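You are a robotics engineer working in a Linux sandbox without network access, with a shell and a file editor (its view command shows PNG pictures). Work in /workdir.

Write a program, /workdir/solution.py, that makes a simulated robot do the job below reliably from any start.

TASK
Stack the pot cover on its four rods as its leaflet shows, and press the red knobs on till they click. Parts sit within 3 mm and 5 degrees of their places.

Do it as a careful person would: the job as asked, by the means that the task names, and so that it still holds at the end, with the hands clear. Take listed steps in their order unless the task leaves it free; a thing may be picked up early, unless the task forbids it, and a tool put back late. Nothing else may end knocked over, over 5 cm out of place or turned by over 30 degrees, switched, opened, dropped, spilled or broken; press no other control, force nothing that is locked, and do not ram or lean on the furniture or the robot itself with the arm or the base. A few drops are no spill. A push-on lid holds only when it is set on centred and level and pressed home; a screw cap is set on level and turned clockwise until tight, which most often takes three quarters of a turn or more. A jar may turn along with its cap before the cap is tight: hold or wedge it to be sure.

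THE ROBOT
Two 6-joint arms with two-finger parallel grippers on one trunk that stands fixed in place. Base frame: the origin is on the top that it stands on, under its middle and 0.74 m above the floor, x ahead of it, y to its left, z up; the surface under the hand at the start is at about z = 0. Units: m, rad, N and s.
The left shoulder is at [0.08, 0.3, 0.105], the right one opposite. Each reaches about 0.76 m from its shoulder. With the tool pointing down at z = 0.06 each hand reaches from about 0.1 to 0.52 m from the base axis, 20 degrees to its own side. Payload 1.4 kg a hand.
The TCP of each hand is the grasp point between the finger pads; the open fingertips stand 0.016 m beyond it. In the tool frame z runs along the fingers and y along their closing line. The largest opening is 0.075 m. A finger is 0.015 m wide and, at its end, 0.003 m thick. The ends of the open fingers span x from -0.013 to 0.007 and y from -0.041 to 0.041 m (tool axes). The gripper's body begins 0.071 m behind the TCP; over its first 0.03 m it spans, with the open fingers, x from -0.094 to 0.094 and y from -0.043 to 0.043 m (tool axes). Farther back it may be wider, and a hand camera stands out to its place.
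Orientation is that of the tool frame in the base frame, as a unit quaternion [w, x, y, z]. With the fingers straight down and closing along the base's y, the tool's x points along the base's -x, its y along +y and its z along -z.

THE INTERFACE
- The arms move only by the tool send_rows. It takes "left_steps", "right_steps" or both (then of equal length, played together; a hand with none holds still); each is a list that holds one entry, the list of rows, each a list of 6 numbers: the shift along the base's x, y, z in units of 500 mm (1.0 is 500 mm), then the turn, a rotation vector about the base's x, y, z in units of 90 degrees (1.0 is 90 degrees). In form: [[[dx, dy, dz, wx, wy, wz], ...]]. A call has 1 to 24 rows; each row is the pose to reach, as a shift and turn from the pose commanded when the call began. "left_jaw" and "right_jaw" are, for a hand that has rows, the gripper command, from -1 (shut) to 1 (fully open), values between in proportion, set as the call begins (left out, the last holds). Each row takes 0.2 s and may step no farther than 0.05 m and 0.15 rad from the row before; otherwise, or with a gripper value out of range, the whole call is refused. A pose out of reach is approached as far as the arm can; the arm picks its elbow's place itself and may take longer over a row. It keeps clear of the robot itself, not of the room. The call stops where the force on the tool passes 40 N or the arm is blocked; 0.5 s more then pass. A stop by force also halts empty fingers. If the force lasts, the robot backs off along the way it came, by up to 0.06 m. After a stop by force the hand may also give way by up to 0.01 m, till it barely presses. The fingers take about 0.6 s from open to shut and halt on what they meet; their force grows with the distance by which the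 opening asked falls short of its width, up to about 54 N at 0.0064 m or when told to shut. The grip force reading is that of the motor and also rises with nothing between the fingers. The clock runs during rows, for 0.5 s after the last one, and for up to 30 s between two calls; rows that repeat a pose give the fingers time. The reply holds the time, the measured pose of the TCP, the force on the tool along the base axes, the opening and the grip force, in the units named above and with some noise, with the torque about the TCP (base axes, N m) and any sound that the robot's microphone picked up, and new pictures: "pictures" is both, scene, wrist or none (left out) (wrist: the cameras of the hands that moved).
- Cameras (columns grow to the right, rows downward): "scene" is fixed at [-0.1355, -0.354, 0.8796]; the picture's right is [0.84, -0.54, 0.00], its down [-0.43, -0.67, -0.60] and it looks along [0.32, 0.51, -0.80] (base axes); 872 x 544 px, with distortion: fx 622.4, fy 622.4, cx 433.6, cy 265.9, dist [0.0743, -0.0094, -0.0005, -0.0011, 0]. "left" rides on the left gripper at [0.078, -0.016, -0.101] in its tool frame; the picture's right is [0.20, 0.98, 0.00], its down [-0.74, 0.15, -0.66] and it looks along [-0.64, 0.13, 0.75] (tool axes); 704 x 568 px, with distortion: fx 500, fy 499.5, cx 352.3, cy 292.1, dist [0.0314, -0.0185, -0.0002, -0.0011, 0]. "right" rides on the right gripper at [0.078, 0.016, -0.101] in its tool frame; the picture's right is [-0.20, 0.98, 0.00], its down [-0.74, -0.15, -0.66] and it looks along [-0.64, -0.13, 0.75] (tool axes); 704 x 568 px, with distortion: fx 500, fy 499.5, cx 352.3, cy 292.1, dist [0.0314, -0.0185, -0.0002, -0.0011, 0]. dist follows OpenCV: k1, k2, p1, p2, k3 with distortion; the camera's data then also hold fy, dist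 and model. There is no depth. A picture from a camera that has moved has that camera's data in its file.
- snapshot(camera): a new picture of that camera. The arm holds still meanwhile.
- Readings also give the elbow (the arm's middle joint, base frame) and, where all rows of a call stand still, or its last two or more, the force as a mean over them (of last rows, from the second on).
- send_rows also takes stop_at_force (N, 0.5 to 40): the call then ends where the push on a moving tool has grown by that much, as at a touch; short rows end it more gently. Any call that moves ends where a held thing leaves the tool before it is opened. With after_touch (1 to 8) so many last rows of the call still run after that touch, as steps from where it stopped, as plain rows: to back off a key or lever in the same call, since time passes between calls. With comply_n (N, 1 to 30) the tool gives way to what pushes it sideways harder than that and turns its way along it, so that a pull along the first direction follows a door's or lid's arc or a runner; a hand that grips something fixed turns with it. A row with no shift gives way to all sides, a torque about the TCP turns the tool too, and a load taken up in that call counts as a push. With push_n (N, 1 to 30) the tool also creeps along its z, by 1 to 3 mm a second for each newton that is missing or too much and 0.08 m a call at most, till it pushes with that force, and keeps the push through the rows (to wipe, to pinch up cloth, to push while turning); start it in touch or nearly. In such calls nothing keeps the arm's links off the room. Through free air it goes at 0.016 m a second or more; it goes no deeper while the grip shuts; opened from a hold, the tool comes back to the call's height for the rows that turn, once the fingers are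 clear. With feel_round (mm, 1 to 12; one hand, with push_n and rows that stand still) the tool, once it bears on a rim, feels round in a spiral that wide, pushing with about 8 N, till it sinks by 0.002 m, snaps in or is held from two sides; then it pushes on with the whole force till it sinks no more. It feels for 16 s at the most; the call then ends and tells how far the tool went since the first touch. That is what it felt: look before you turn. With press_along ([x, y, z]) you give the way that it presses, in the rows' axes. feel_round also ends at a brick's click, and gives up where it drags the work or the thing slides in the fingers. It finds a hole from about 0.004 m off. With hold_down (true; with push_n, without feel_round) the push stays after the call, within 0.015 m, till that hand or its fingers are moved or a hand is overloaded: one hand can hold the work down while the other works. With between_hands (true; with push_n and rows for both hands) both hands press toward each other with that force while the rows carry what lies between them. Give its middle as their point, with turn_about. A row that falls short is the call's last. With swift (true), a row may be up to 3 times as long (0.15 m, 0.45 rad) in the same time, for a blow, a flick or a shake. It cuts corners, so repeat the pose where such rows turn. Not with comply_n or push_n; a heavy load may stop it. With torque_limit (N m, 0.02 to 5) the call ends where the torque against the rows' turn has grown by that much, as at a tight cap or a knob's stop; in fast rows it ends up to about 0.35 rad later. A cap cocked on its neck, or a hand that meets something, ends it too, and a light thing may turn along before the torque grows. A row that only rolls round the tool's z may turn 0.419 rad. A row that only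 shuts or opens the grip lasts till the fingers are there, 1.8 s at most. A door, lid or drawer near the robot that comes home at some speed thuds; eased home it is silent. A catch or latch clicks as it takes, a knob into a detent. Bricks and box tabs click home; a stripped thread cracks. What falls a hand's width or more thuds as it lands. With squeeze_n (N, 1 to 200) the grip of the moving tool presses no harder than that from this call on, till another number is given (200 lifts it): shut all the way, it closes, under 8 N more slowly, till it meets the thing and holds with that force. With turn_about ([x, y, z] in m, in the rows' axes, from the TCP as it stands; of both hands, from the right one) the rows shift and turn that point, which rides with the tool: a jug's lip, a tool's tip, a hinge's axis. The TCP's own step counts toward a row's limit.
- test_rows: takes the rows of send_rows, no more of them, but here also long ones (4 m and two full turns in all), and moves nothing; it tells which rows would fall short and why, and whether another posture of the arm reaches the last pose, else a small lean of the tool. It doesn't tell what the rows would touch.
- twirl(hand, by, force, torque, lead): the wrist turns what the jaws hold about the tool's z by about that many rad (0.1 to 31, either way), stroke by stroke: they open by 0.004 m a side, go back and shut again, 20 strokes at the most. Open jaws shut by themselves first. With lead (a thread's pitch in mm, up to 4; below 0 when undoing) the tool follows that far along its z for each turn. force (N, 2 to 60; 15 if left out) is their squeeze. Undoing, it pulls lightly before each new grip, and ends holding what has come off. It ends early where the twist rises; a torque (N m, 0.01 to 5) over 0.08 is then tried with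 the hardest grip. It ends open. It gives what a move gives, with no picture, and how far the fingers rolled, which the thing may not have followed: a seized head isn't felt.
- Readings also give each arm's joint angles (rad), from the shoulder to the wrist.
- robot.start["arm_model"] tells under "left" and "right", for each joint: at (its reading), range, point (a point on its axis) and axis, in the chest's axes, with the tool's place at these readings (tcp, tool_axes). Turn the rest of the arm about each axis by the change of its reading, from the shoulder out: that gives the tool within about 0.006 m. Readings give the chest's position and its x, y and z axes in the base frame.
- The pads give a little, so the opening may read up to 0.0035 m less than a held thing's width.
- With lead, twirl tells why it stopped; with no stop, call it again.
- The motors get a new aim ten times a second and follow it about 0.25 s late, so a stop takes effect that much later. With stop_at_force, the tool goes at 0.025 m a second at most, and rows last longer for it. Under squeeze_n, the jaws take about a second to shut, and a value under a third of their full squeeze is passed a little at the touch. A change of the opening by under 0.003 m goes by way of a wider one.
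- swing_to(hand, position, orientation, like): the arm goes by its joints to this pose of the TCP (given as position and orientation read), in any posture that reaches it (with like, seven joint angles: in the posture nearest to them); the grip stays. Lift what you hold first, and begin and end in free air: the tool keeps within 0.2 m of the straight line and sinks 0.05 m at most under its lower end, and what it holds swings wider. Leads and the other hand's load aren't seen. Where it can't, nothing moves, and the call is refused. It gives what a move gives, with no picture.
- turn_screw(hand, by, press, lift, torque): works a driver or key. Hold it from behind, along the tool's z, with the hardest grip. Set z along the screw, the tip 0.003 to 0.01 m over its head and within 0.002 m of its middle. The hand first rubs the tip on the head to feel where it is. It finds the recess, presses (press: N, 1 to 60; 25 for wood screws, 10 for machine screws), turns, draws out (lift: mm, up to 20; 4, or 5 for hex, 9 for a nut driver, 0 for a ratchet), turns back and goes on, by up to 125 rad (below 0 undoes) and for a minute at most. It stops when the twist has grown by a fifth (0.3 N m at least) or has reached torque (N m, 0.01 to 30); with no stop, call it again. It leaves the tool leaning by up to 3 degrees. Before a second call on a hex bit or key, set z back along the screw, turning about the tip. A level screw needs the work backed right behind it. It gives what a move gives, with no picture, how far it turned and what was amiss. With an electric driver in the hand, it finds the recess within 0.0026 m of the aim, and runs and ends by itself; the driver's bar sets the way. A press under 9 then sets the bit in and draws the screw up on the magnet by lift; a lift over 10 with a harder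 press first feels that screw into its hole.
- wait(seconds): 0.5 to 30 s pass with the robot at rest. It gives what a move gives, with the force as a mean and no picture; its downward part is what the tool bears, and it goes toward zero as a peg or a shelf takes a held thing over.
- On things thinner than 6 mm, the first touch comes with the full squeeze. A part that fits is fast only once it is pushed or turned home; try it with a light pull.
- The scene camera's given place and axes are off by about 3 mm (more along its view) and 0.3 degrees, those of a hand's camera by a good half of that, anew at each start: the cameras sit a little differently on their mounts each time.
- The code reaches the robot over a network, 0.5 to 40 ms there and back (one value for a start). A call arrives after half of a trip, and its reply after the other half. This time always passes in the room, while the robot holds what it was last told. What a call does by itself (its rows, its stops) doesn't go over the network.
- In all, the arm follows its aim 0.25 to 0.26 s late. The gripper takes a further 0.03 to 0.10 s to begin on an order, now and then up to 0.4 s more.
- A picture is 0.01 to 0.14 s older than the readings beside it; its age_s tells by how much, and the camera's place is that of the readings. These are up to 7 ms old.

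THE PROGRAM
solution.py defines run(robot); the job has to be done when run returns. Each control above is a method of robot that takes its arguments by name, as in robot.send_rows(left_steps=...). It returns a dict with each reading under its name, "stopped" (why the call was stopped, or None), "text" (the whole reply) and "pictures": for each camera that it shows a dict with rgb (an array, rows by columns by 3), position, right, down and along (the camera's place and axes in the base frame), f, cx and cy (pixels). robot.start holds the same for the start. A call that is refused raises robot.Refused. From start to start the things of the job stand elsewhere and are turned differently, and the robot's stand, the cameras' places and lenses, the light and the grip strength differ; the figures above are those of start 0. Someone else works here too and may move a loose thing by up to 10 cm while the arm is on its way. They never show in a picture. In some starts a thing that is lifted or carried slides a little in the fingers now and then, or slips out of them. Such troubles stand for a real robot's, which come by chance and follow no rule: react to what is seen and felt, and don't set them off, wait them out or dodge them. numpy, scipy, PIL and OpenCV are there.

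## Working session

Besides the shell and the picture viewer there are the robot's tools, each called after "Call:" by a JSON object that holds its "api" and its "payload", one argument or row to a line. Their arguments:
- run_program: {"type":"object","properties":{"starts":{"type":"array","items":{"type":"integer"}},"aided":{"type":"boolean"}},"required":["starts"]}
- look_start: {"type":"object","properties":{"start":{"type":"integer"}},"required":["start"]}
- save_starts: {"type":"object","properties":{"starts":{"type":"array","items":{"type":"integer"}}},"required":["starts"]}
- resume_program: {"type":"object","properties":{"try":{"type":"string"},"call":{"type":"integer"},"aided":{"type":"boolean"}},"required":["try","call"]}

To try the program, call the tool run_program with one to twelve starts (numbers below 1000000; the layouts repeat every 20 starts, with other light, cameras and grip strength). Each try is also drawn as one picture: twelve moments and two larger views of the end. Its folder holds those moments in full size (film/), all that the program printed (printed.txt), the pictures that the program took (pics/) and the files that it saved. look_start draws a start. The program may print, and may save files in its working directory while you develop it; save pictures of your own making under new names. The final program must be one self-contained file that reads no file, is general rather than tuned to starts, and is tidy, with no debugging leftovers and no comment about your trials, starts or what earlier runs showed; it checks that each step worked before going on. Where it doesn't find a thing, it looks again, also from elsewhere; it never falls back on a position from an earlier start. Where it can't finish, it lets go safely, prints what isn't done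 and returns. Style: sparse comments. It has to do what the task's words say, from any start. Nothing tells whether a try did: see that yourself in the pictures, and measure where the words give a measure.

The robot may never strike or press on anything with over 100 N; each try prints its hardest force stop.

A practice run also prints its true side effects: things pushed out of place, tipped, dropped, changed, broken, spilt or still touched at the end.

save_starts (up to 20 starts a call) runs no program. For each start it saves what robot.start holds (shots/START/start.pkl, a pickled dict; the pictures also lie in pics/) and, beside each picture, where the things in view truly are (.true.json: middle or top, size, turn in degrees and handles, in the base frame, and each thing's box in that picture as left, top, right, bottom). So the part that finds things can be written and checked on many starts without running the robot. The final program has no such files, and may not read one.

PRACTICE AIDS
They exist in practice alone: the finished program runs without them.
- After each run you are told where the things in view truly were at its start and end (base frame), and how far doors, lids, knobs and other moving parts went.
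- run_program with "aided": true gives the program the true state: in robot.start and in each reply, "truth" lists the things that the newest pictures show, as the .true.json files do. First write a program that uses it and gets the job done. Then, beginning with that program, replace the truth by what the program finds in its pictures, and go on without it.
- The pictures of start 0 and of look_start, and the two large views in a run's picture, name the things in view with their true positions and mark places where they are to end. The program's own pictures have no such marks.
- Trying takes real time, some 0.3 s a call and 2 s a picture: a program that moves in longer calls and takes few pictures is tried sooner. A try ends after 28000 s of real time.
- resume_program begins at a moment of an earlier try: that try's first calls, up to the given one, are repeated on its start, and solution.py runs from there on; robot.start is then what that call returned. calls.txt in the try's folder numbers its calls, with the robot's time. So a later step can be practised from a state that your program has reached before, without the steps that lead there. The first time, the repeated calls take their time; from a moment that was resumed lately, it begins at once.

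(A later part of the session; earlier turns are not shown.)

```bash
cd /workdir && ls runs | tail -20 && grep -v "    found\|settle\|at grasp\|look .* True" runs/014_start35/trace.txt | cut -c1-170 | head -150
```

```text
012_start22
012_start23
012_start24
012_start26
012_start29
012_start33
012_start34
013_start0
014_start22
014_start32
014_start35
014_start38
014_start39
014_start40
014_start44
014_start47
014_start48
014_start51
014_start56
014_start57
[1 t=0] floor [0.3138 0.1517 0.    ] [76]
[25 t=74] plan ('right', 'yellow [ 433.9 -222.7   27. ] yaw 65 tilt 0 m 0.83 s 0.35', 'seat', 'lean', 31, array([ 0.6,  0. , 12.7]), 1.8, array([251.3, 151.7,  42.8]))
[27 t=83]   look 8 right False 0.38 [0. 0. 0. 0. 0. 0.]
[27 t=83] plan ('right', 'yellow [ 433.1 -224.3   27. ] yaw 65 tilt 0 m 0.81 s 1.59', 'seat', 'lean', 31, array([ 0.6,  0. , 12.7]), 1.2, array([251.3, 151.7,  42.8]))
[29 t=88]   look 9 right False 0.41 [0. 0. 0. 0. 0. 0.]
[29 t=88]   pre-grasp 0.7519 0.4379 [-1.   0.1 -0.2 -2.  -3.7  2. ]
[31 t=90]   ease [ 0.   0.3 -0.6 -2.9  0.9 -3.7] [ 1.1 -1.3  1. ]
[32 t=92]   gripped 0.0272 [-0.1  0.5 -0.2 -4.   3.  -0.3] [0.   0.07 1.56]
[35 t=98]   in hand 0.7103 0.6826 [-0.6  0.5  1.1  0.5 10.7  1.9]
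[37 t=101]   in hand 0.6983 0.6766 [ 0.  -0.   0.   0.1  0.   1.3]
[39 t=102]   in hand 0.7046 0.6826 [-0.   0.   0.  -0.3  0.2  0.6]
[42 t=106]   ease [-0.9  1.   0.5  1.7 -0.2  4.8] [2.6 5.6 3. ]
[43 t=110]   ease [ 0.5  0.1 -2.7 -3.8 -0.3  4. ] [0.7 0.2 0.2]
[46 t=114]   on rods 0.8829 0.2222 1.0 [ 0.1 -0.1  0.6  4.8 -5.5 -0.2]
[46 t=114] plan ('left', 'yellow [173.5 462.5  23.5] yaw 57 tilt 9 m 0.76 s 0.38', 'seat', 'lean', 14, array([12.7,  0. , 10.1]), 5.4, array([379.3, 151.8,  42.8]))
[49 t=121]   look 14 left False 0 [0. 0. 0. 0. 0. 0.]
[49 t=121] plan ('left', 'yellow [174.8 458.9  23.1] yaw 57 tilt 9 m 0.87 s 1.31', 'relay', 'lean', 0, array([-4.,  0.,  5.]), 0.6, array([160., 510.,  15.]))
[51 t=127]   look 15 left False 0 [0. 0. 0. 0. 0. 0.]
[51 t=127]   pre-grasp 0.6732 0.6623 [-1.2  0.1  1.2  6.3  2.4 12.1]
[53 t=130]   ease [ 0.3 -0.7 -0.4  1.1  4.  -2.1] [-0.7  0.   2. ]
[54 t=131]   gripped 0.0273 [ 0.  -0.3 -0.4 -0.4  4.9 -3.1] [0.11 0.65 0.29]
[57 t=135]   in hand 0.788 0.4578 [ 1.  -0.3 -0.6 -1.4 -0.1  0.3]
[57 t=135]   look 16 left False 0 [0. 0. 0. 0. 0. 0.]
[59 t=139]   ease [ 0.   0.  -2.6 -1.5  0.4 -0.5] [0.6 3.2 8.9]
[61 t=142] plan ('left', 'yellow [160. 510.  15.] yaw 75 tilt 0 m 0.87 s 0.40', 'seat', 'lean', 24, array([-0.3,  0. , 13.2]), 0.2, array([379.3, 151.8,  42.8]))
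[63 t=144]   look 17 left False 0 [0. 0. 0. 0. 0. 0.]
[63 t=144] plan ('left', 'yellow [161.9 510.7  15. ] yaw 75 tilt 0 m 0.80 s 1.37', 'seat', 'lean', 24, array([-0.3,  0. , 13.2]), 0.3, array([379.3, 151.8,  42.8]))
[65 t=149]   look 18 left False 0 [0. 0. 0. 0. 0. 0.]
[65 t=149]   pre-grasp 0.8838 0.4803 [-2.2 -0.1  0.9  1.6  3.3  3.8]
[67 t=152]   ease [ 0.6 -0.3  0.5  4.  -2.8  3.5] [1.7 1.4 0.4]
[68 t=153]   gripped 0.0272 [ 0.7 -0.   0.5  3.1 -2.4  3.5] [0.39 0.8  1.06]
[72 t=162]   in hand 0.7314 0.506 [ 1.  -0.4 -1.9 -1.8 -8.6 -2. ]
[74 t=165]   in hand 0.7699 0.506 [ 0.   0.   0.  -0.7 -0.1 -0.9]
[76 t=167]   in hand 0.7667 0.506 [ 0.1  0.  -0.  -0.3  0.3 -0.4]
[78 t=170]   ease [ 0.1 -0.4 -1.2  4.6  6.  -0.3] [0.  0.  0.8]
[79 t=173]   ease [ 0.3  0.5 -0.6  2.2 -7.   0.1] [ 1.3 -0.3  5.3]
[82 t=178]   on rods 0.8312 0.2895 1.0 [ 0.4 -0.1  1.2 -3.8 -0.1  0.3]
[82 t=178] plan ('left', 'blue [354.3 497.9  27. ] yaw 25 tilt 0 m 0.61 s 1.08', 'seat', 'lean', 14, array([-4.,  0.,  5.]), -0.3, array([315.3, 215.8,  72.8]))
[84 t=184]   look 23 left False 0 [0. 0. 0. 0. 0. 0.]
[84 t=184] plan ('left', 'blue [353.  500.   26.9] yaw 25 tilt 0 m 0.83 s 1.58', 'seat', 'lean', 14, array([-4.,  0.,  5.]), -0.6, array([315.3, 215.8,  72.8]))
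[86 t=188]   look 24 left False 0 [0. 0. 0. 0. 0. 0.]
[86 t=188]   pre-grasp 0.8555 0.5461 [-0.3  0.1  1.6 -0.9 -0.7  0.2]
[88 t=191]   ease [ 0.5  0.8 -0.1  7.9  0.5 -2.9] [ 0.9 -0.7  1.8]
[89 t=193]   gripped 0.0273 [-0.3  0.8  0.2  5.6  0.1 -2.4] [0.9  0.42 1.34]
[92 t=198]   in hand 0.7216 0.491 [ 0.8 -0.3 -0.9 -0.6 -2.   1.9]
[94 t=201]   in hand 0.7262 0.497 [-0.  -0.   0.  -0.9 -0.5  1.1]
[96 t=202]   in hand 0.7282 0.491 [ 0.   0.  -0.  -1.1 -0.   0.5]
[100 t=206]   ease [ 0.8  0.2 -0.1 -1.6  2.7  2.1] [ 1.6 -1.2  0.1]
[101 t=209]   ease [ 0.2 -0.2 -1.2  0.4 -2.3  2. ] [ 2.3 -1.8  6.4]
[104 t=213]   on rods 0.8576 0.4248 1.0 [-0.1  0.3  1.9  6.2  2.8  0.2]
[104 t=213] plan ('left', 'blue [ 279.6 -168.7   29.7] yaw 6 tilt 4 m 0.78 s 0.87', 'seat', 'lean', 24, array([-0.3,  0. , 13.2]), 0.9, array([315.4,  87.8,  72.8]))
[106 t=218]   look 29 left False 0 [0. 0. 0. 0. 0. 0.]
[106 t=218] plan ('left', 'blue [ 281.1 -168.6   27.2] yaw 10 tilt 0 m 0.75 s 1.69', 'seat', 'lean', 24, array([-0.3,  0. , 13.2]), 1.2, array([315.4,  87.8,  72.8]))
[108 t=222]   look 30 left False 0 [0. 0. 0. 0. 0. 0.]
[108 t=222]   pre-grasp 0.4976 0.4437 [-0.1  1.3  1.1 -1.6 -2.4  2.4]
[110 t=225]   ease [-0.3  0.5 -1.2 -2.3  0.9  2. ] [-0.4  1.4  1.2]
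[111 t=226]   gripped 0.0274 [-0.7  0.2 -1.3  1.2  0.   2.5] [ 1.36 -4.6   3.95]
[114 t=231]   in hand 0.3285 0.6627 [-3.4 -0.3 -4.6  0.2 76.5  0.1]
[116 t=237]   in hand 0.349 0.6347 [-0.5 -0.4 -5.7 -0.2 58.6 -0.6]
[118 t=242]   in hand 0.3296 0.6446 [-10.6   0.1   4.7  -0.  -46.2  -1. ]
[120 t=248]   ease [-1.4 -0.2 -3.3  2.7 19.7  0. ] [-4.4  1.   7.3]
[121 t=251]   ease [-0.   0.4  0.6 -4.2 -4.4 -1.2] [-3.6  0.3  4.7]
[124 t=256]   on rods 0.3141 0.3289 0.942118 [-0.   0.3 -0.5  2.7  0.4  2.7]
[124 t=256] plan ('left', 'white [337.7 -10.7  27.1] yaw 173 tilt 0 m 0.77 s 1.04', 'seat', 'lean', 24, array([-4.,  0.,  5.]), -0.2, array([251.3, 151.7, 102.8]))
[126 t=259] plan ('left', 'white [336.9 -10.4  27. ] yaw 173 tilt 0 m 0.88 s 1.94', 'seat', 'lean', 24, array([-4.,  0.,  5.]), -0.3, array([251.3, 151.7, 102.8]))
[128 t=264]   look 36 left False 0 [0. 0. 0. 0. 0. 0.]
[128 t=264]   pre-grasp 0.9074 0.4902 [ 0.1  0.5  0.6  0.3 -2.1 -0.1]
[130 t=266]   ease [ 0.   0.2 -0.1 -0.7  4.2  4.2] [-0.8 -0.1  1.1]
[131 t=268]   gripped 0.0273 [-0.3 -0.1  0.3 -4.3 -0.9  2.7] [0.07 0.   0.08]
[134 t=273]   in hand 0.7602 0.6566 [-0.3 -0.3 -0.5  0.3  2.  -1.8]
[136 t=277]   in hand 0.7701 0.6566 [ 0.   0.  -0.   0.3  0.2 -0.8]
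[138 t=279]   in hand 0.7411 0.6566 [-0.1 -0.   0.1  0.  -0.6 -0.5]
[139 t=282]   ease [-0.5  0.2 -0.4  3.4  4.9  3.7] [-0.5  0.4 -0.3]
[140 t=283]   ease [-0.3 -0.3 -1.1  5.   4.   0.1] [ 1.  -0.7  5.5]
[143 t=287]   on rods 0.5069 0.3882 1.0 [ 0.1  0.  -0.3  5.5 -0.7 -5.3]
[143 t=287] plan ('left', 'white [436.1 -99.2  26.9] yaw 5 tilt 0 m 0.75 s 1.17', 'seat', 'lean', 40, array([-4.,  0.,  5.]), 1.7, array([379.3, 151.8, 102.8]))
[145 t=292]   look 41 left False 0 [0. 0. 0. 0. 0. 0.]
[145 t=292] plan ('left', 'white [ 433.5 -100.6   27.3] yaw 5 tilt 0 m 0.91 s 1.92', 'seat', 'lean', 40, array([-4.,  0.,  5.]), 1.4, array([379.3, 151.8, 102.8]))
[147 t=296]   look 42 left False 0 [0. 0. 0. 0. 0. 0.]
[147 t=296]   pre-grasp 0.8321 0.3758 [-0.2 -0.   0.2  1.6  1.9  1.3]
[149 t=299]   ease [ 0.3 -0.1 -0.4 -4.9 -1.9  1.8] [ 2.3 -3.8  0.6]
[150 t=300]   gripped 0.0273 [-0.1 -0.6 -0.1 -3.1 -0.2  0.6] [ 0.55 -0.79  0.69]
[153 t=306]   in hand 0.6427 0.8289 [-1.2 -0.3 -0.4 -0.9 -9.  -1.1]
[153 t=306]   look 43 left False 0 [0. 0. 0. 0. 0. 0.]
[154 t=311]   short [ 12.2  -6.9   8.3 -50.4 -57.4  -6.8]
[155 t=312]   short [ 11.7  -6.3   5.5 -37.6 -59.1  -4. ]
[156 t=313] TROUBLE the left arm fell short
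[158 t=315]   in hand 0.6121 0.7582 [ -0.2  -0.3  -0.2  -1.6 -42.5  -0.7]
[158 t=315]   look 44 left False 0 [0. 0. 0. 0. 0. 0.]
[159 t=320]   short [-15.1   2.4  -7.   16.8  70.4   6.5]
[160 t=321]   short [-5.4  6.9 -5.  51.9 29.5 10.5]
[161 t=322] TROUBLE the left arm fell short
[163 t=323]   in hand 0.6373 0.7647 [ 0.1  0.1  0.1 -1.5  1.  -0.9]
[163 t=323]   look 45 left False 0 [0. 0. 0. 0. 0. 0.]
[165 t=330]   in hand 0.6664 0.7647 [ 0.   0.1  0.1 -0.9  1.2 -0.4]
[165 t=330]   look 46 left False 0 [0. 0. 0. 0. 0. 0.]
[166 t=331]   short [ -1.6  -5.1   6.9 -38.   -1.6  -9.4]
[168 t=332]   in hand 0.5424 0.6527 [  -0.     0.5    0.1    1.5 -251.4    1.5]
[168 t=332]   look 47 left False 0 [0. 0. 0. 0. 0. 0.]
[169 t=338]   short [ -1.9  -4.3   6.7 -32.6  -5.7  13.8]
[171 t=340]   in hand 0.6407 0.503 [  -0.7   -0.2   -1.8    0.7 -247.     2. ]
[171 t=340]   look 48 left False 0.2 [0. 0. 0. 0. 0. 0.]
[172 t=346]   short [-0.5  9.5 -6.2 52.5  1.7 23.8]
[174 t=347]   in hand 0.8381 0.303 [   0.1   -0.2   -5.1    0.3 -405.7    0. ]
[174 t=347] TROUBLE the white slat has shifted too far in the fingers
[176 t=350]   in hand 0.8461 0.303 [-0.  -0.  -0.2  0.5 -4.5  0.1]
[178 t=357]   short [  1.4   4.  -10.6 -23.5 -25.6 -12.5]
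[180 t=359]   in hand 0.8873 0.3049 [ 0.  -0.  -0.1  0.6 -0.9  0.2]
[180 t=359]   look 51 left False 0.13 [0. 0. 0. 0. 0. 0.]
[182 t=361]   in hand 0.8999 0.3049 [-0.  -0.  -0.   0.5 -0.9  0.1]
[182 t=361]   look 52 left False 0.13 [0. 0. 0. 0. 0. 0.]
[184 t=362]   in hand 0.923 0.3049 [-0.   0.   0.1  0.5  0.3  0.1]
[184 t=362]   look 53 left False 0.14 [0. 0. 0. 0. 0. 0.]
[188 t=366]   ease [ 1.1 -0.   0.4  0.3 -0.2 -5.1] [ 1.  -0.3  0. ]
[189 t=368]   ease [-0.2 -0.3 -2.6  3.4  6.   0.8] [-1.  -0.8  5.5]
[192 t=371]   look 54 left False 0.11 [0. 0. 0. 0. 0. 0.]
[192 t=371]   on rods 0.1692 0.7616 0.43923748 [-0.5 -0.1  6.2 -4.8  4.7 -2.2]
[192 t=371] plan ('left', 'red [160.1 -90.4  13.7] yaw 0 tilt 0 m 0.97 s 0.94', 'seat', 'lean', 20, array([-3.4,  0. ,  5.7]), 0.1, array([251.4,  87.7, 131.3]))
[194 t=380]   look 55 left False 0 [0. 0. 0. 0. 0. 0.]
[194 t=380] plan ('left', 'red [162.6 -87.8  13.7] yaw 0 tilt 0 m 0.71 s 2.30', 'seat', 'lean', 20, array([-3.4,  0. ,  5.7]), 0.4, array([251.4,  87.7, 131.3]))
[196 t=383]   look 56 left False 0 [0. 0. 0. 0. 0. 0.]
[196 t=383]   pre-grasp 0.7684 1.0 [ 0.5  0.7 -0.3  0.7  2.8  0.1]
[198 t=386]   ease [ 0.  -0.2 -0.6  0.6 -3.8  0.4] [-1.4  0.1  1.6]
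[199 t=388]   gripped 0.024 [ 0.9  0.1 -0.2  4.3 -2.3  2.2] [ 0.03 -0.48  1.22]
[202 t=392]   in hand 0.9631 0.4821 [-0.2 -0.1 -1.2 -0.  -1.7  0. ]
[204 t=395]   in hand 0.7658 0.4821 [ 0.4 -0.1 -0.5 -0.   0.8  0. ]
[206 t=397]   in hand 0.7383 0.4643 [ 0.2 -0.  -0.1 -0.  18.9  0. ]
[208 t=400]   ease [-0.  -0.  -0.8  3.1  1.5  3.9] [ 2.4 -3.2  2.2]
[209 t=401]   ease [ 0.8  0.7 -0.2 -0.4 -0.8 -3.4] [ 1.5 -1.6  2.1]
[210 t=402]   in hand 0.6887 0.4643 [-0.3  0.   0.6 -0.   3.   0. ]
[212 t=404]   ease [ 0.2 -1.1  0.   2.  -5.1  0.4] [ 2.3 -3.4  1.5]
[213 t=405]   in hand 0.7088 0.4643 [-0.3  0.   0.4 -0.   0.4  0. ]
[215 t=407]   ease [ 0.8 -0.6  0.5 -1.8 -1.9  2.2] [ 1.4 -1.6  2.4]
[216 t=408]   in hand 0.7223 0.4643 [-0.1  0.1 -0.  -0.   0.1 -0. ]
[218 t=410]   ease [ 0.4 -0.5 -0.9 -3.4 -1.8  2. ] [-2.   2.2 -2.7]
[219 t=410]   in hand 0.7466 0.4643 [-0.2  0.   0.4  0.  -0.4 -0. ]
[222 t=414]   on rods 0.0 1.0 0.0 [ 0.  0. -0.  0. -0. -0.]
[222 t=414] TROUBLE the knob does not seem to be home
[224 t=416]   on rods 0.0 1.0 0.0 [-0. -0.  0. -0.  0.  0.]
[226 t=418]   on rods 0.0 1.0 0.0 [-0. -0.  0. -0.  0.  0.]
[226 t=418] plan ('left', 'red [332.4 330.1  25.3] yaw 0 tilt 0 m 0.85 s 0.91', 'seat', 'lean', 20, array([-3.4,  0. ,  5.7]), 0.2, array([251.4,  87.7, 131.3]))
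[228 t=424]   look 67 left False 0 [0. 0. 0. 0. 0. 0.]
[228 t=424] plan ('left', 'red [331.2 330.3  25.5] yaw 0 tilt 0 m 0.80 s 2.41', 'seat', 'lean', 20, array([-3.4,  0. ,  5.7]), 0.2, array([251.4,  87.7, 131.3]))
[230 t=427]   look 68 left False 0 [0. 0. 0. 0. 0. 0.]
[230 t=427]   pre-grasp 0.8329 1.0 [-0.3  0.5  1.2  1.2 -1.  -0.2]
[232 t=430]   ease [-0.6  0.3  0.  -5.3  2.4 -2.2] [0.2 1.1 1.9]
[233 t=431]   gripped 0.0245 [-0.6  0.2  0.4 -5.2  2.4 -2.2] [-0.32  0.05  1.37]
[236 t=438]   in hand 0.954 0.5357 [ 0.  -0.1  0.7 -0.  -7.9  0. ]
[238 t=441]   in hand 0.8034 0.5357 [-0.4  0.1  0.6 -0.  13.5  0. ]
[240 t=443]   in hand 0.7209 0.5357 [-0.3  0.1  0.4 -0.1  1.4  0. ]
```

```bash
cd /workdir && wc -l src/* && cat src/80_task.py
```

```text
    37 src/00_head.py
    98 src/10_geom.py
   135 src/20_kin.py
   190 src/30_view.py
   121 src/40_floor.py
   382 src/45_parts.py
   130 src/50_world.py
   356 src/60_arm.py
   299 src/70_plan.py
   216 src/75_survey.py
   285 src/80_task.py
  2249 total
# ---------------------------------------------------------------- the job

MAX_STEPS = 60
MAX_STEPS_PER_PART = 14
MAX_SECONDS = 1500
TOUCH = 12
PRESS = 32
SEATED = 0.003
PROBES = 0.0028 * np.array([[0, 0], [1, 0], [-1, 0], [0, 0], [0, 1], [0, -1]])


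class Job:
    def __init__(self, robot):
        self.world = World()
        self.arms = left, right = [Arm(robot, name, self.world) for name in ('left', 'right')]
        left.other, right.other = right, left
        self.survey = Survey(robot, self.world, self.arms)
        self.busy = None
        self.unsure = None

    def choose(self, kind):
        """The next move, for a part that the same arm has just seen from close by."""
        world, seats = self.world, self.world.free_seats(kind)
        parts, fresh = self.survey.known(kind), None
        for _ in range(6):
            move = plan_rescue(world, self.arms, kind) or plan_move(world, self.arms, parts, seats, self.busy)
            if move is None and fresh:
                parts = self.survey.known(kind)
                move = (plan_move(world, self.arms, parts, seats, self.busy)
                        or plan_clearing(world, self.arms, parts + seats))
                if move is None:
                    break
            trace('plan', move and (move.arm.name, brief(move.part), 'seat' if move.seat else 'relay', 'lean', round(np.arctan2(move.in_hand[2, 0], move.in_hand[0, 0] * -1) / DEG), mm(move.in_hand[:3, 3]), round(float(move.cost), 1), mm(move.goal[:3, 3])))  # DBG
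            if move is None:
                part = min(parts, key=lambda p: p.sharpness)
                arm, posture = self.arms[int(part.pose[1, 3] < 0)], None
            elif (move.arm, move.part) == fresh:
                return move
            else:
                arm, part = move.arm, move.part
                posture = arm.calibration.solve(raised(move.tool, APPROACH))[0]
            self.survey.inspect(arm, part, posture)
            self.busy, fresh = arm, (arm, part)
            parts = [part] if part.kind == kind else self.survey.known(kind)
        raise Trouble(f'no way was found to bring a {seats[0].name} to its place')

    def pick(self, move):
        arm, part = move.arm, move.part
        arm.go(raised(move.tool, APPROACH), move.opening)
        cov = np.diag([0.002] * 3 + [0.02] * 3) ** 2
        fit = refit(arm.look(), part, [part.pose], cov, self.world.screens([part]))
        trace('  pre-grasp', fit.match, fit.share, mm(gap(part.pose, fit.pose)))  # DBG
        part.failures.append((arm.name, move.tool))
        tool, in_sight = move.tool, fit.share > 0.3
        if in_sight:
            if fit.match < 0.42 or apart(fit.pose, part.pose) > 0.008:
                raise Trouble(f'the {part.name} is no longer where it was seen')
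            tool = shift(fit.pose[:3, 3] - part.pose[:3, 3]) @ tool
        arm.way_out = way_up(tool)
        arm.settle(raised(tool, 0.032), 0.0015)
        if not arm.ease([tool], TOUCH):
            raise Trouble(f'the fingers met something on their way to the {part.name}')
        trace('  at grasp', mm(gap(arm.pose, tool)))  # DBG
        arm.grip(0)
        trace('  gripped', arm.opening, mm(gap(arm.pose, tool)), arm.force)  # DBG
        if abs(arm.opening - 2 * part.half[1]) > 0.005:
            arm.grip(move.opening)
            raise Trouble(f'the grip missed the {part.name}')
        self.world.loose.remove(part)
        arm.hold(part, shift((inv(arm.pose) @ tool)[:3, 3] * [1, 0, 1]) @ move.in_hand)
        arm.withdraw()
        part.failures.clear()

    def plan_held(self, arm, kind):
        """A move for the part as it now lies in the hand."""
        part, seats = arm.held, self.world.free_seats(kind)
        hold = Move(0, arm, part, arm.in_hand)
        upright = abs(arm.in_hand[2, 2]) > 0.5
        firm = arm.in_hand[2, 3] < (0.014 if part.is_knob else 0.026)
        if part.kind == kind and upright and firm and not part.failures:
            spins = GRIPS[part.is_knob].spins
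            goals = np.concatenate([seat.pose @ spins for seat in seats])
            cost = threading_cost(arm, seats[0], goals, inv(arm.in_hand), 0.5)[0]
            if np.isfinite(cost.min()):
                return dataclasses.replace(hold, goal=goals[cost.argmin()], seat=seats[cost.argmin() // len(spins)])
        seatings = {a: seat_options(a, seats) for a in self.arms if part.kind == kind}
        move = relay(self.world, [hold], seatings, upright) or relay(self.world, [hold], seatings, not upright)
        if move is None:
            raise Trouble(f'no place was found to lay the {part.name} down')
        return move

    def way_to_seat(self, move):
        """Tool poses from the seat up to the stand-off, for the part as it now lies in the hand."""
        grip = inv(move.arm.in_hand)
        cost, tilt = threading_cost(move.arm, move.seat, move.goal[None], grip, 0)
        if not np.isfinite(cost[0]):
            raise Trouble(f'the {move.part.name} has shifted too far in the fingers')
        return [pose @ grip for pose in way_off_rods(move.goal, move.seat.half[2], tilt[0])]

    def line_up(self, move):
        """Holds the part just over the rod tips, until a look confirms its place."""
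        arm = move.arm
        for _ in range(3):
            arm.glide(self.way_to_seat(move)[-2])
            arm.look()
            way = self.way_to_seat(move)
            if apart(arm.pose, way[-2]) < 0.005:
                break
        arm.settle(way[-2], 0.0006)
        arm.way_out = way
        return way

    def thread(self, move):
        """Brings the part over the rods and a little way down them. If it lands on their tips, it tries beside."""
        arm, seat, goal = move.arm, move.seat, move.goal
        arm.go_near(self.way_to_seat(move)[-1])
        ahead = unit(gap(arm.look().pose, arm.pose)[:3] * [1, 1, 0])
        for attempt, offset in enumerate(PROBES @ [ahead, np.cross(Z, ahead)]):
            move.goal = shift(offset) @ goal
            if attempt and not offset.any():
                self.survey.sight_floor(arm, arm.q)
            arm.go(self.way_to_seat(move)[-1])
            self.unsure, arm.clicked = seat, False
            arm.look()
            way = self.line_up(move)
            arm.ease([way[2]], TOUCH, 1 if seat.is_knob else 2)
            if (arm.pose @ arm.in_hand)[2, 3] - seat.half[2] < ROD_TOP - 0.005:
                return
            arm.withdraw()
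        move.part.failures.append((arm.name, arm.pose))
        raise Trouble(f'the {move.part.name} does not go over the rod tips')

    def bring_home(self, move):
        """Takes a threaded slat down to its seat, or presses a knob until it clicks. True if that was felt."""
        arm = move.arm
        for depth in (0.005, 0.010, 0.016, 0.024):
            home = move.goal @ inv(arm.in_hand)
            if move.seat.is_knob:
                if not arm.clicked:
                    arm.ease([shift(-depth * Z) @ home], PRESS, 1)
                if arm.clicked:
                    arm.settle(home, 0.002)
                    return True
            elif arm.ease([home], TOUCH + 3):
                return True
            arm.look()
            home = move.goal @ inv(arm.in_hand)
            arm.settle(shift((arm.pose[2, 3] - home[2, 3] + 0.002) * Z) @ home, 0.001)
        return False

    def seat(self, move):
        """Brings a threaded part home, lets go and looks at it."""
        arm, seat = move.arm, move.seat
        felt = self.bring_home(move)
        arm.release(RELEASE)
        arm.withdraw()
        pose = self.survey.on_rods(arm.look(), seat)
        if not felt or (pose is not None and apart(pose, seat.pose) > SEATED):
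            raise Trouble(f'the {seat.name} does not seem to be home')
        self.world.stacked.append(seat)
        self.unsure = None

    def regrip(self, seat, pose):
        """Takes hold of a part that sits on its rods short of home."""
        options = [(cost, arm, grip, goal) for arm in self.arms
                   for cost, goal, _, grip in zip(*seat_options(arm, [seat]), GRIPS[seat.is_knob].poses)]
        cost, arm, grip, goal = min(options, key=lambda option: option[0])
        move = Move(cost, arm, Part(seat.kind, pose), inv(grip), goal=goal, seat=seat)
        self.busy, arm.in_hand, arm.clicked = arm, move.in_hand, False
        way = self.way_to_seat(move)
        tool = shift((pose[2, 3] - goal[2, 3]) * Z) @ way[0]
        arm.go(shift(max(tool[2, 3] + 0.032 - way[-1][2, 3], 0) * Z) @ way[-1], RELEASE)
        arm.way_out = way
        if not arm.ease([tool], TOUCH):
            raise Trouble(f'the fingers met something on their way to the {seat.name}')
        arm.grip(0)
        arm.hold(move.part, move.in_hand)
        arm.look()
        return move

    def lay_down(self, move):
        arm, part = move.arm, move.part
        part.failures.append((arm.name, move.goal @ inv(arm.in_hand)))
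        arm.go(raised(move.goal @ inv(arm.in_hand), APPROACH))
        self.survey.take_in(arm.look())
        tool = move.goal @ inv(arm.in_hand)
        if clearance(carry(move.goal[None], part.skin), 0, self.world.parts()) < -0.001 or not np.isfinite(
                access_cost(arm, way_up(tool[None]), 0.033, spare=0)):
            raise Trouble(f'the place for the {part.name} does not suit any more')
        arm.way_out = way_up(tool)
        arm.glide(raised(tool, 0.028))
        arm.ease([shift(-0.001 * Z) @ tool], TOUCH)
        if arm.pose[2, 3] - tool[2, 3] > 0.008:
            raise Trouble(f'the {part.name} met something on its way down')
        arm.release(RELEASE - 0.004 * (abs(tool[2, 1]) > 0.5))
        part.pose, part.sharpness, part.failures = move.goal, 0.4, []
        if part.tilt() < 0.7:
            part.pose = rested(self.world, levelled(part), part.skin)
        self.world.loose.append(part)
        arm.withdraw()

    def resolve(self):
        """Finds out where a part is that left the hand over its rods, and brings it home if it is on them."""
        arm, seat = self.busy, self.unsure
        for _ in range(2):
            view = self.survey.close_view(arm, seat, arm.q)
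            pose = self.survey.on_rods(view, seat)
            if pose is not None:
                break
            self.survey.tried.append(view.pose)
        else:
            self.unsure = None
            return
        self.world.loose = [part for part in self.world.loose if apart(part.pose, pose) > 0.02]
        if apart(pose, seat.pose) < SEATED and (arm.clicked or not seat.is_knob):
            self.world.stacked.append(seat)
            self.unsure = None
        else:
            self.seat(self.regrip(seat, pose))

    def step(self, kind):
        holder = next((arm for arm in self.arms if arm.held), None)
        if holder is not None:
            holder.look()
            move = self.plan_held(holder, kind)
        elif self.unsure is not None:
            self.resolve()
            return
        else:
            self.survey.find(kind)
            move = self.choose(kind)
            self.pick(move)
        self.unsure = None
        if move.seat is None:
            self.lay_down(move)
        else:
            self.thread(move)
            self.seat(move)

    def attempt(self, action, *arguments):
        try:
            action(*arguments)
        except Trouble as trouble:
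            print(f'Trouble: {trouble}.')
            trace('TROUBLE', trouble)  # DBG
            for arm in self.arms:
                arm.recover()
                if arm.lost is not None:
                    self.survey.suspect(arm.lost)
                    arm.lost = None
            return False
        return True

    def work(self):
        world = self.world
        if not any(self.attempt(self.survey.find_cover) for _ in range(3)):
            return
        for arm in self.arms:
            any(self.attempt(self.survey.calibrate, arm) for _ in range(3))
        self.attempt(self.survey.take_stock)
        counts = []
        for _ in range(MAX_STEPS):
            kind = next(filter(world.free_seats, LAYERS), None)
            counts.append(len(world.stacked))
            if kind is None or counts.count(counts[-1]) > MAX_STEPS_PER_PART or self.arms[0].time > MAX_SECONDS:
                break
            self.attempt(self.step, kind)

    def finish(self):
        for arm in self.arms:
            if arm.held is not None:
                arm.held.failures.append((arm.name, arm.pose))
                any(self.attempt(self.step, arm.held.kind) or arm.held is None for _ in range(3))
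            any(self.attempt(arm.park) for _ in range(2))


def run(robot):
    job = Job(robot)
    job.work()
    job.finish()
    if job.world.floor is None:
        print('Not done: the floor of the cover was not found.')
        return
    left_out = [seat.name for kind in LAYERS for seat in job.world.free_seats(kind)]
    print('Not done: still to be put on: ' + ', '.join(left_out) + '.' if left_out else 'The pot cover is stacked.')
```

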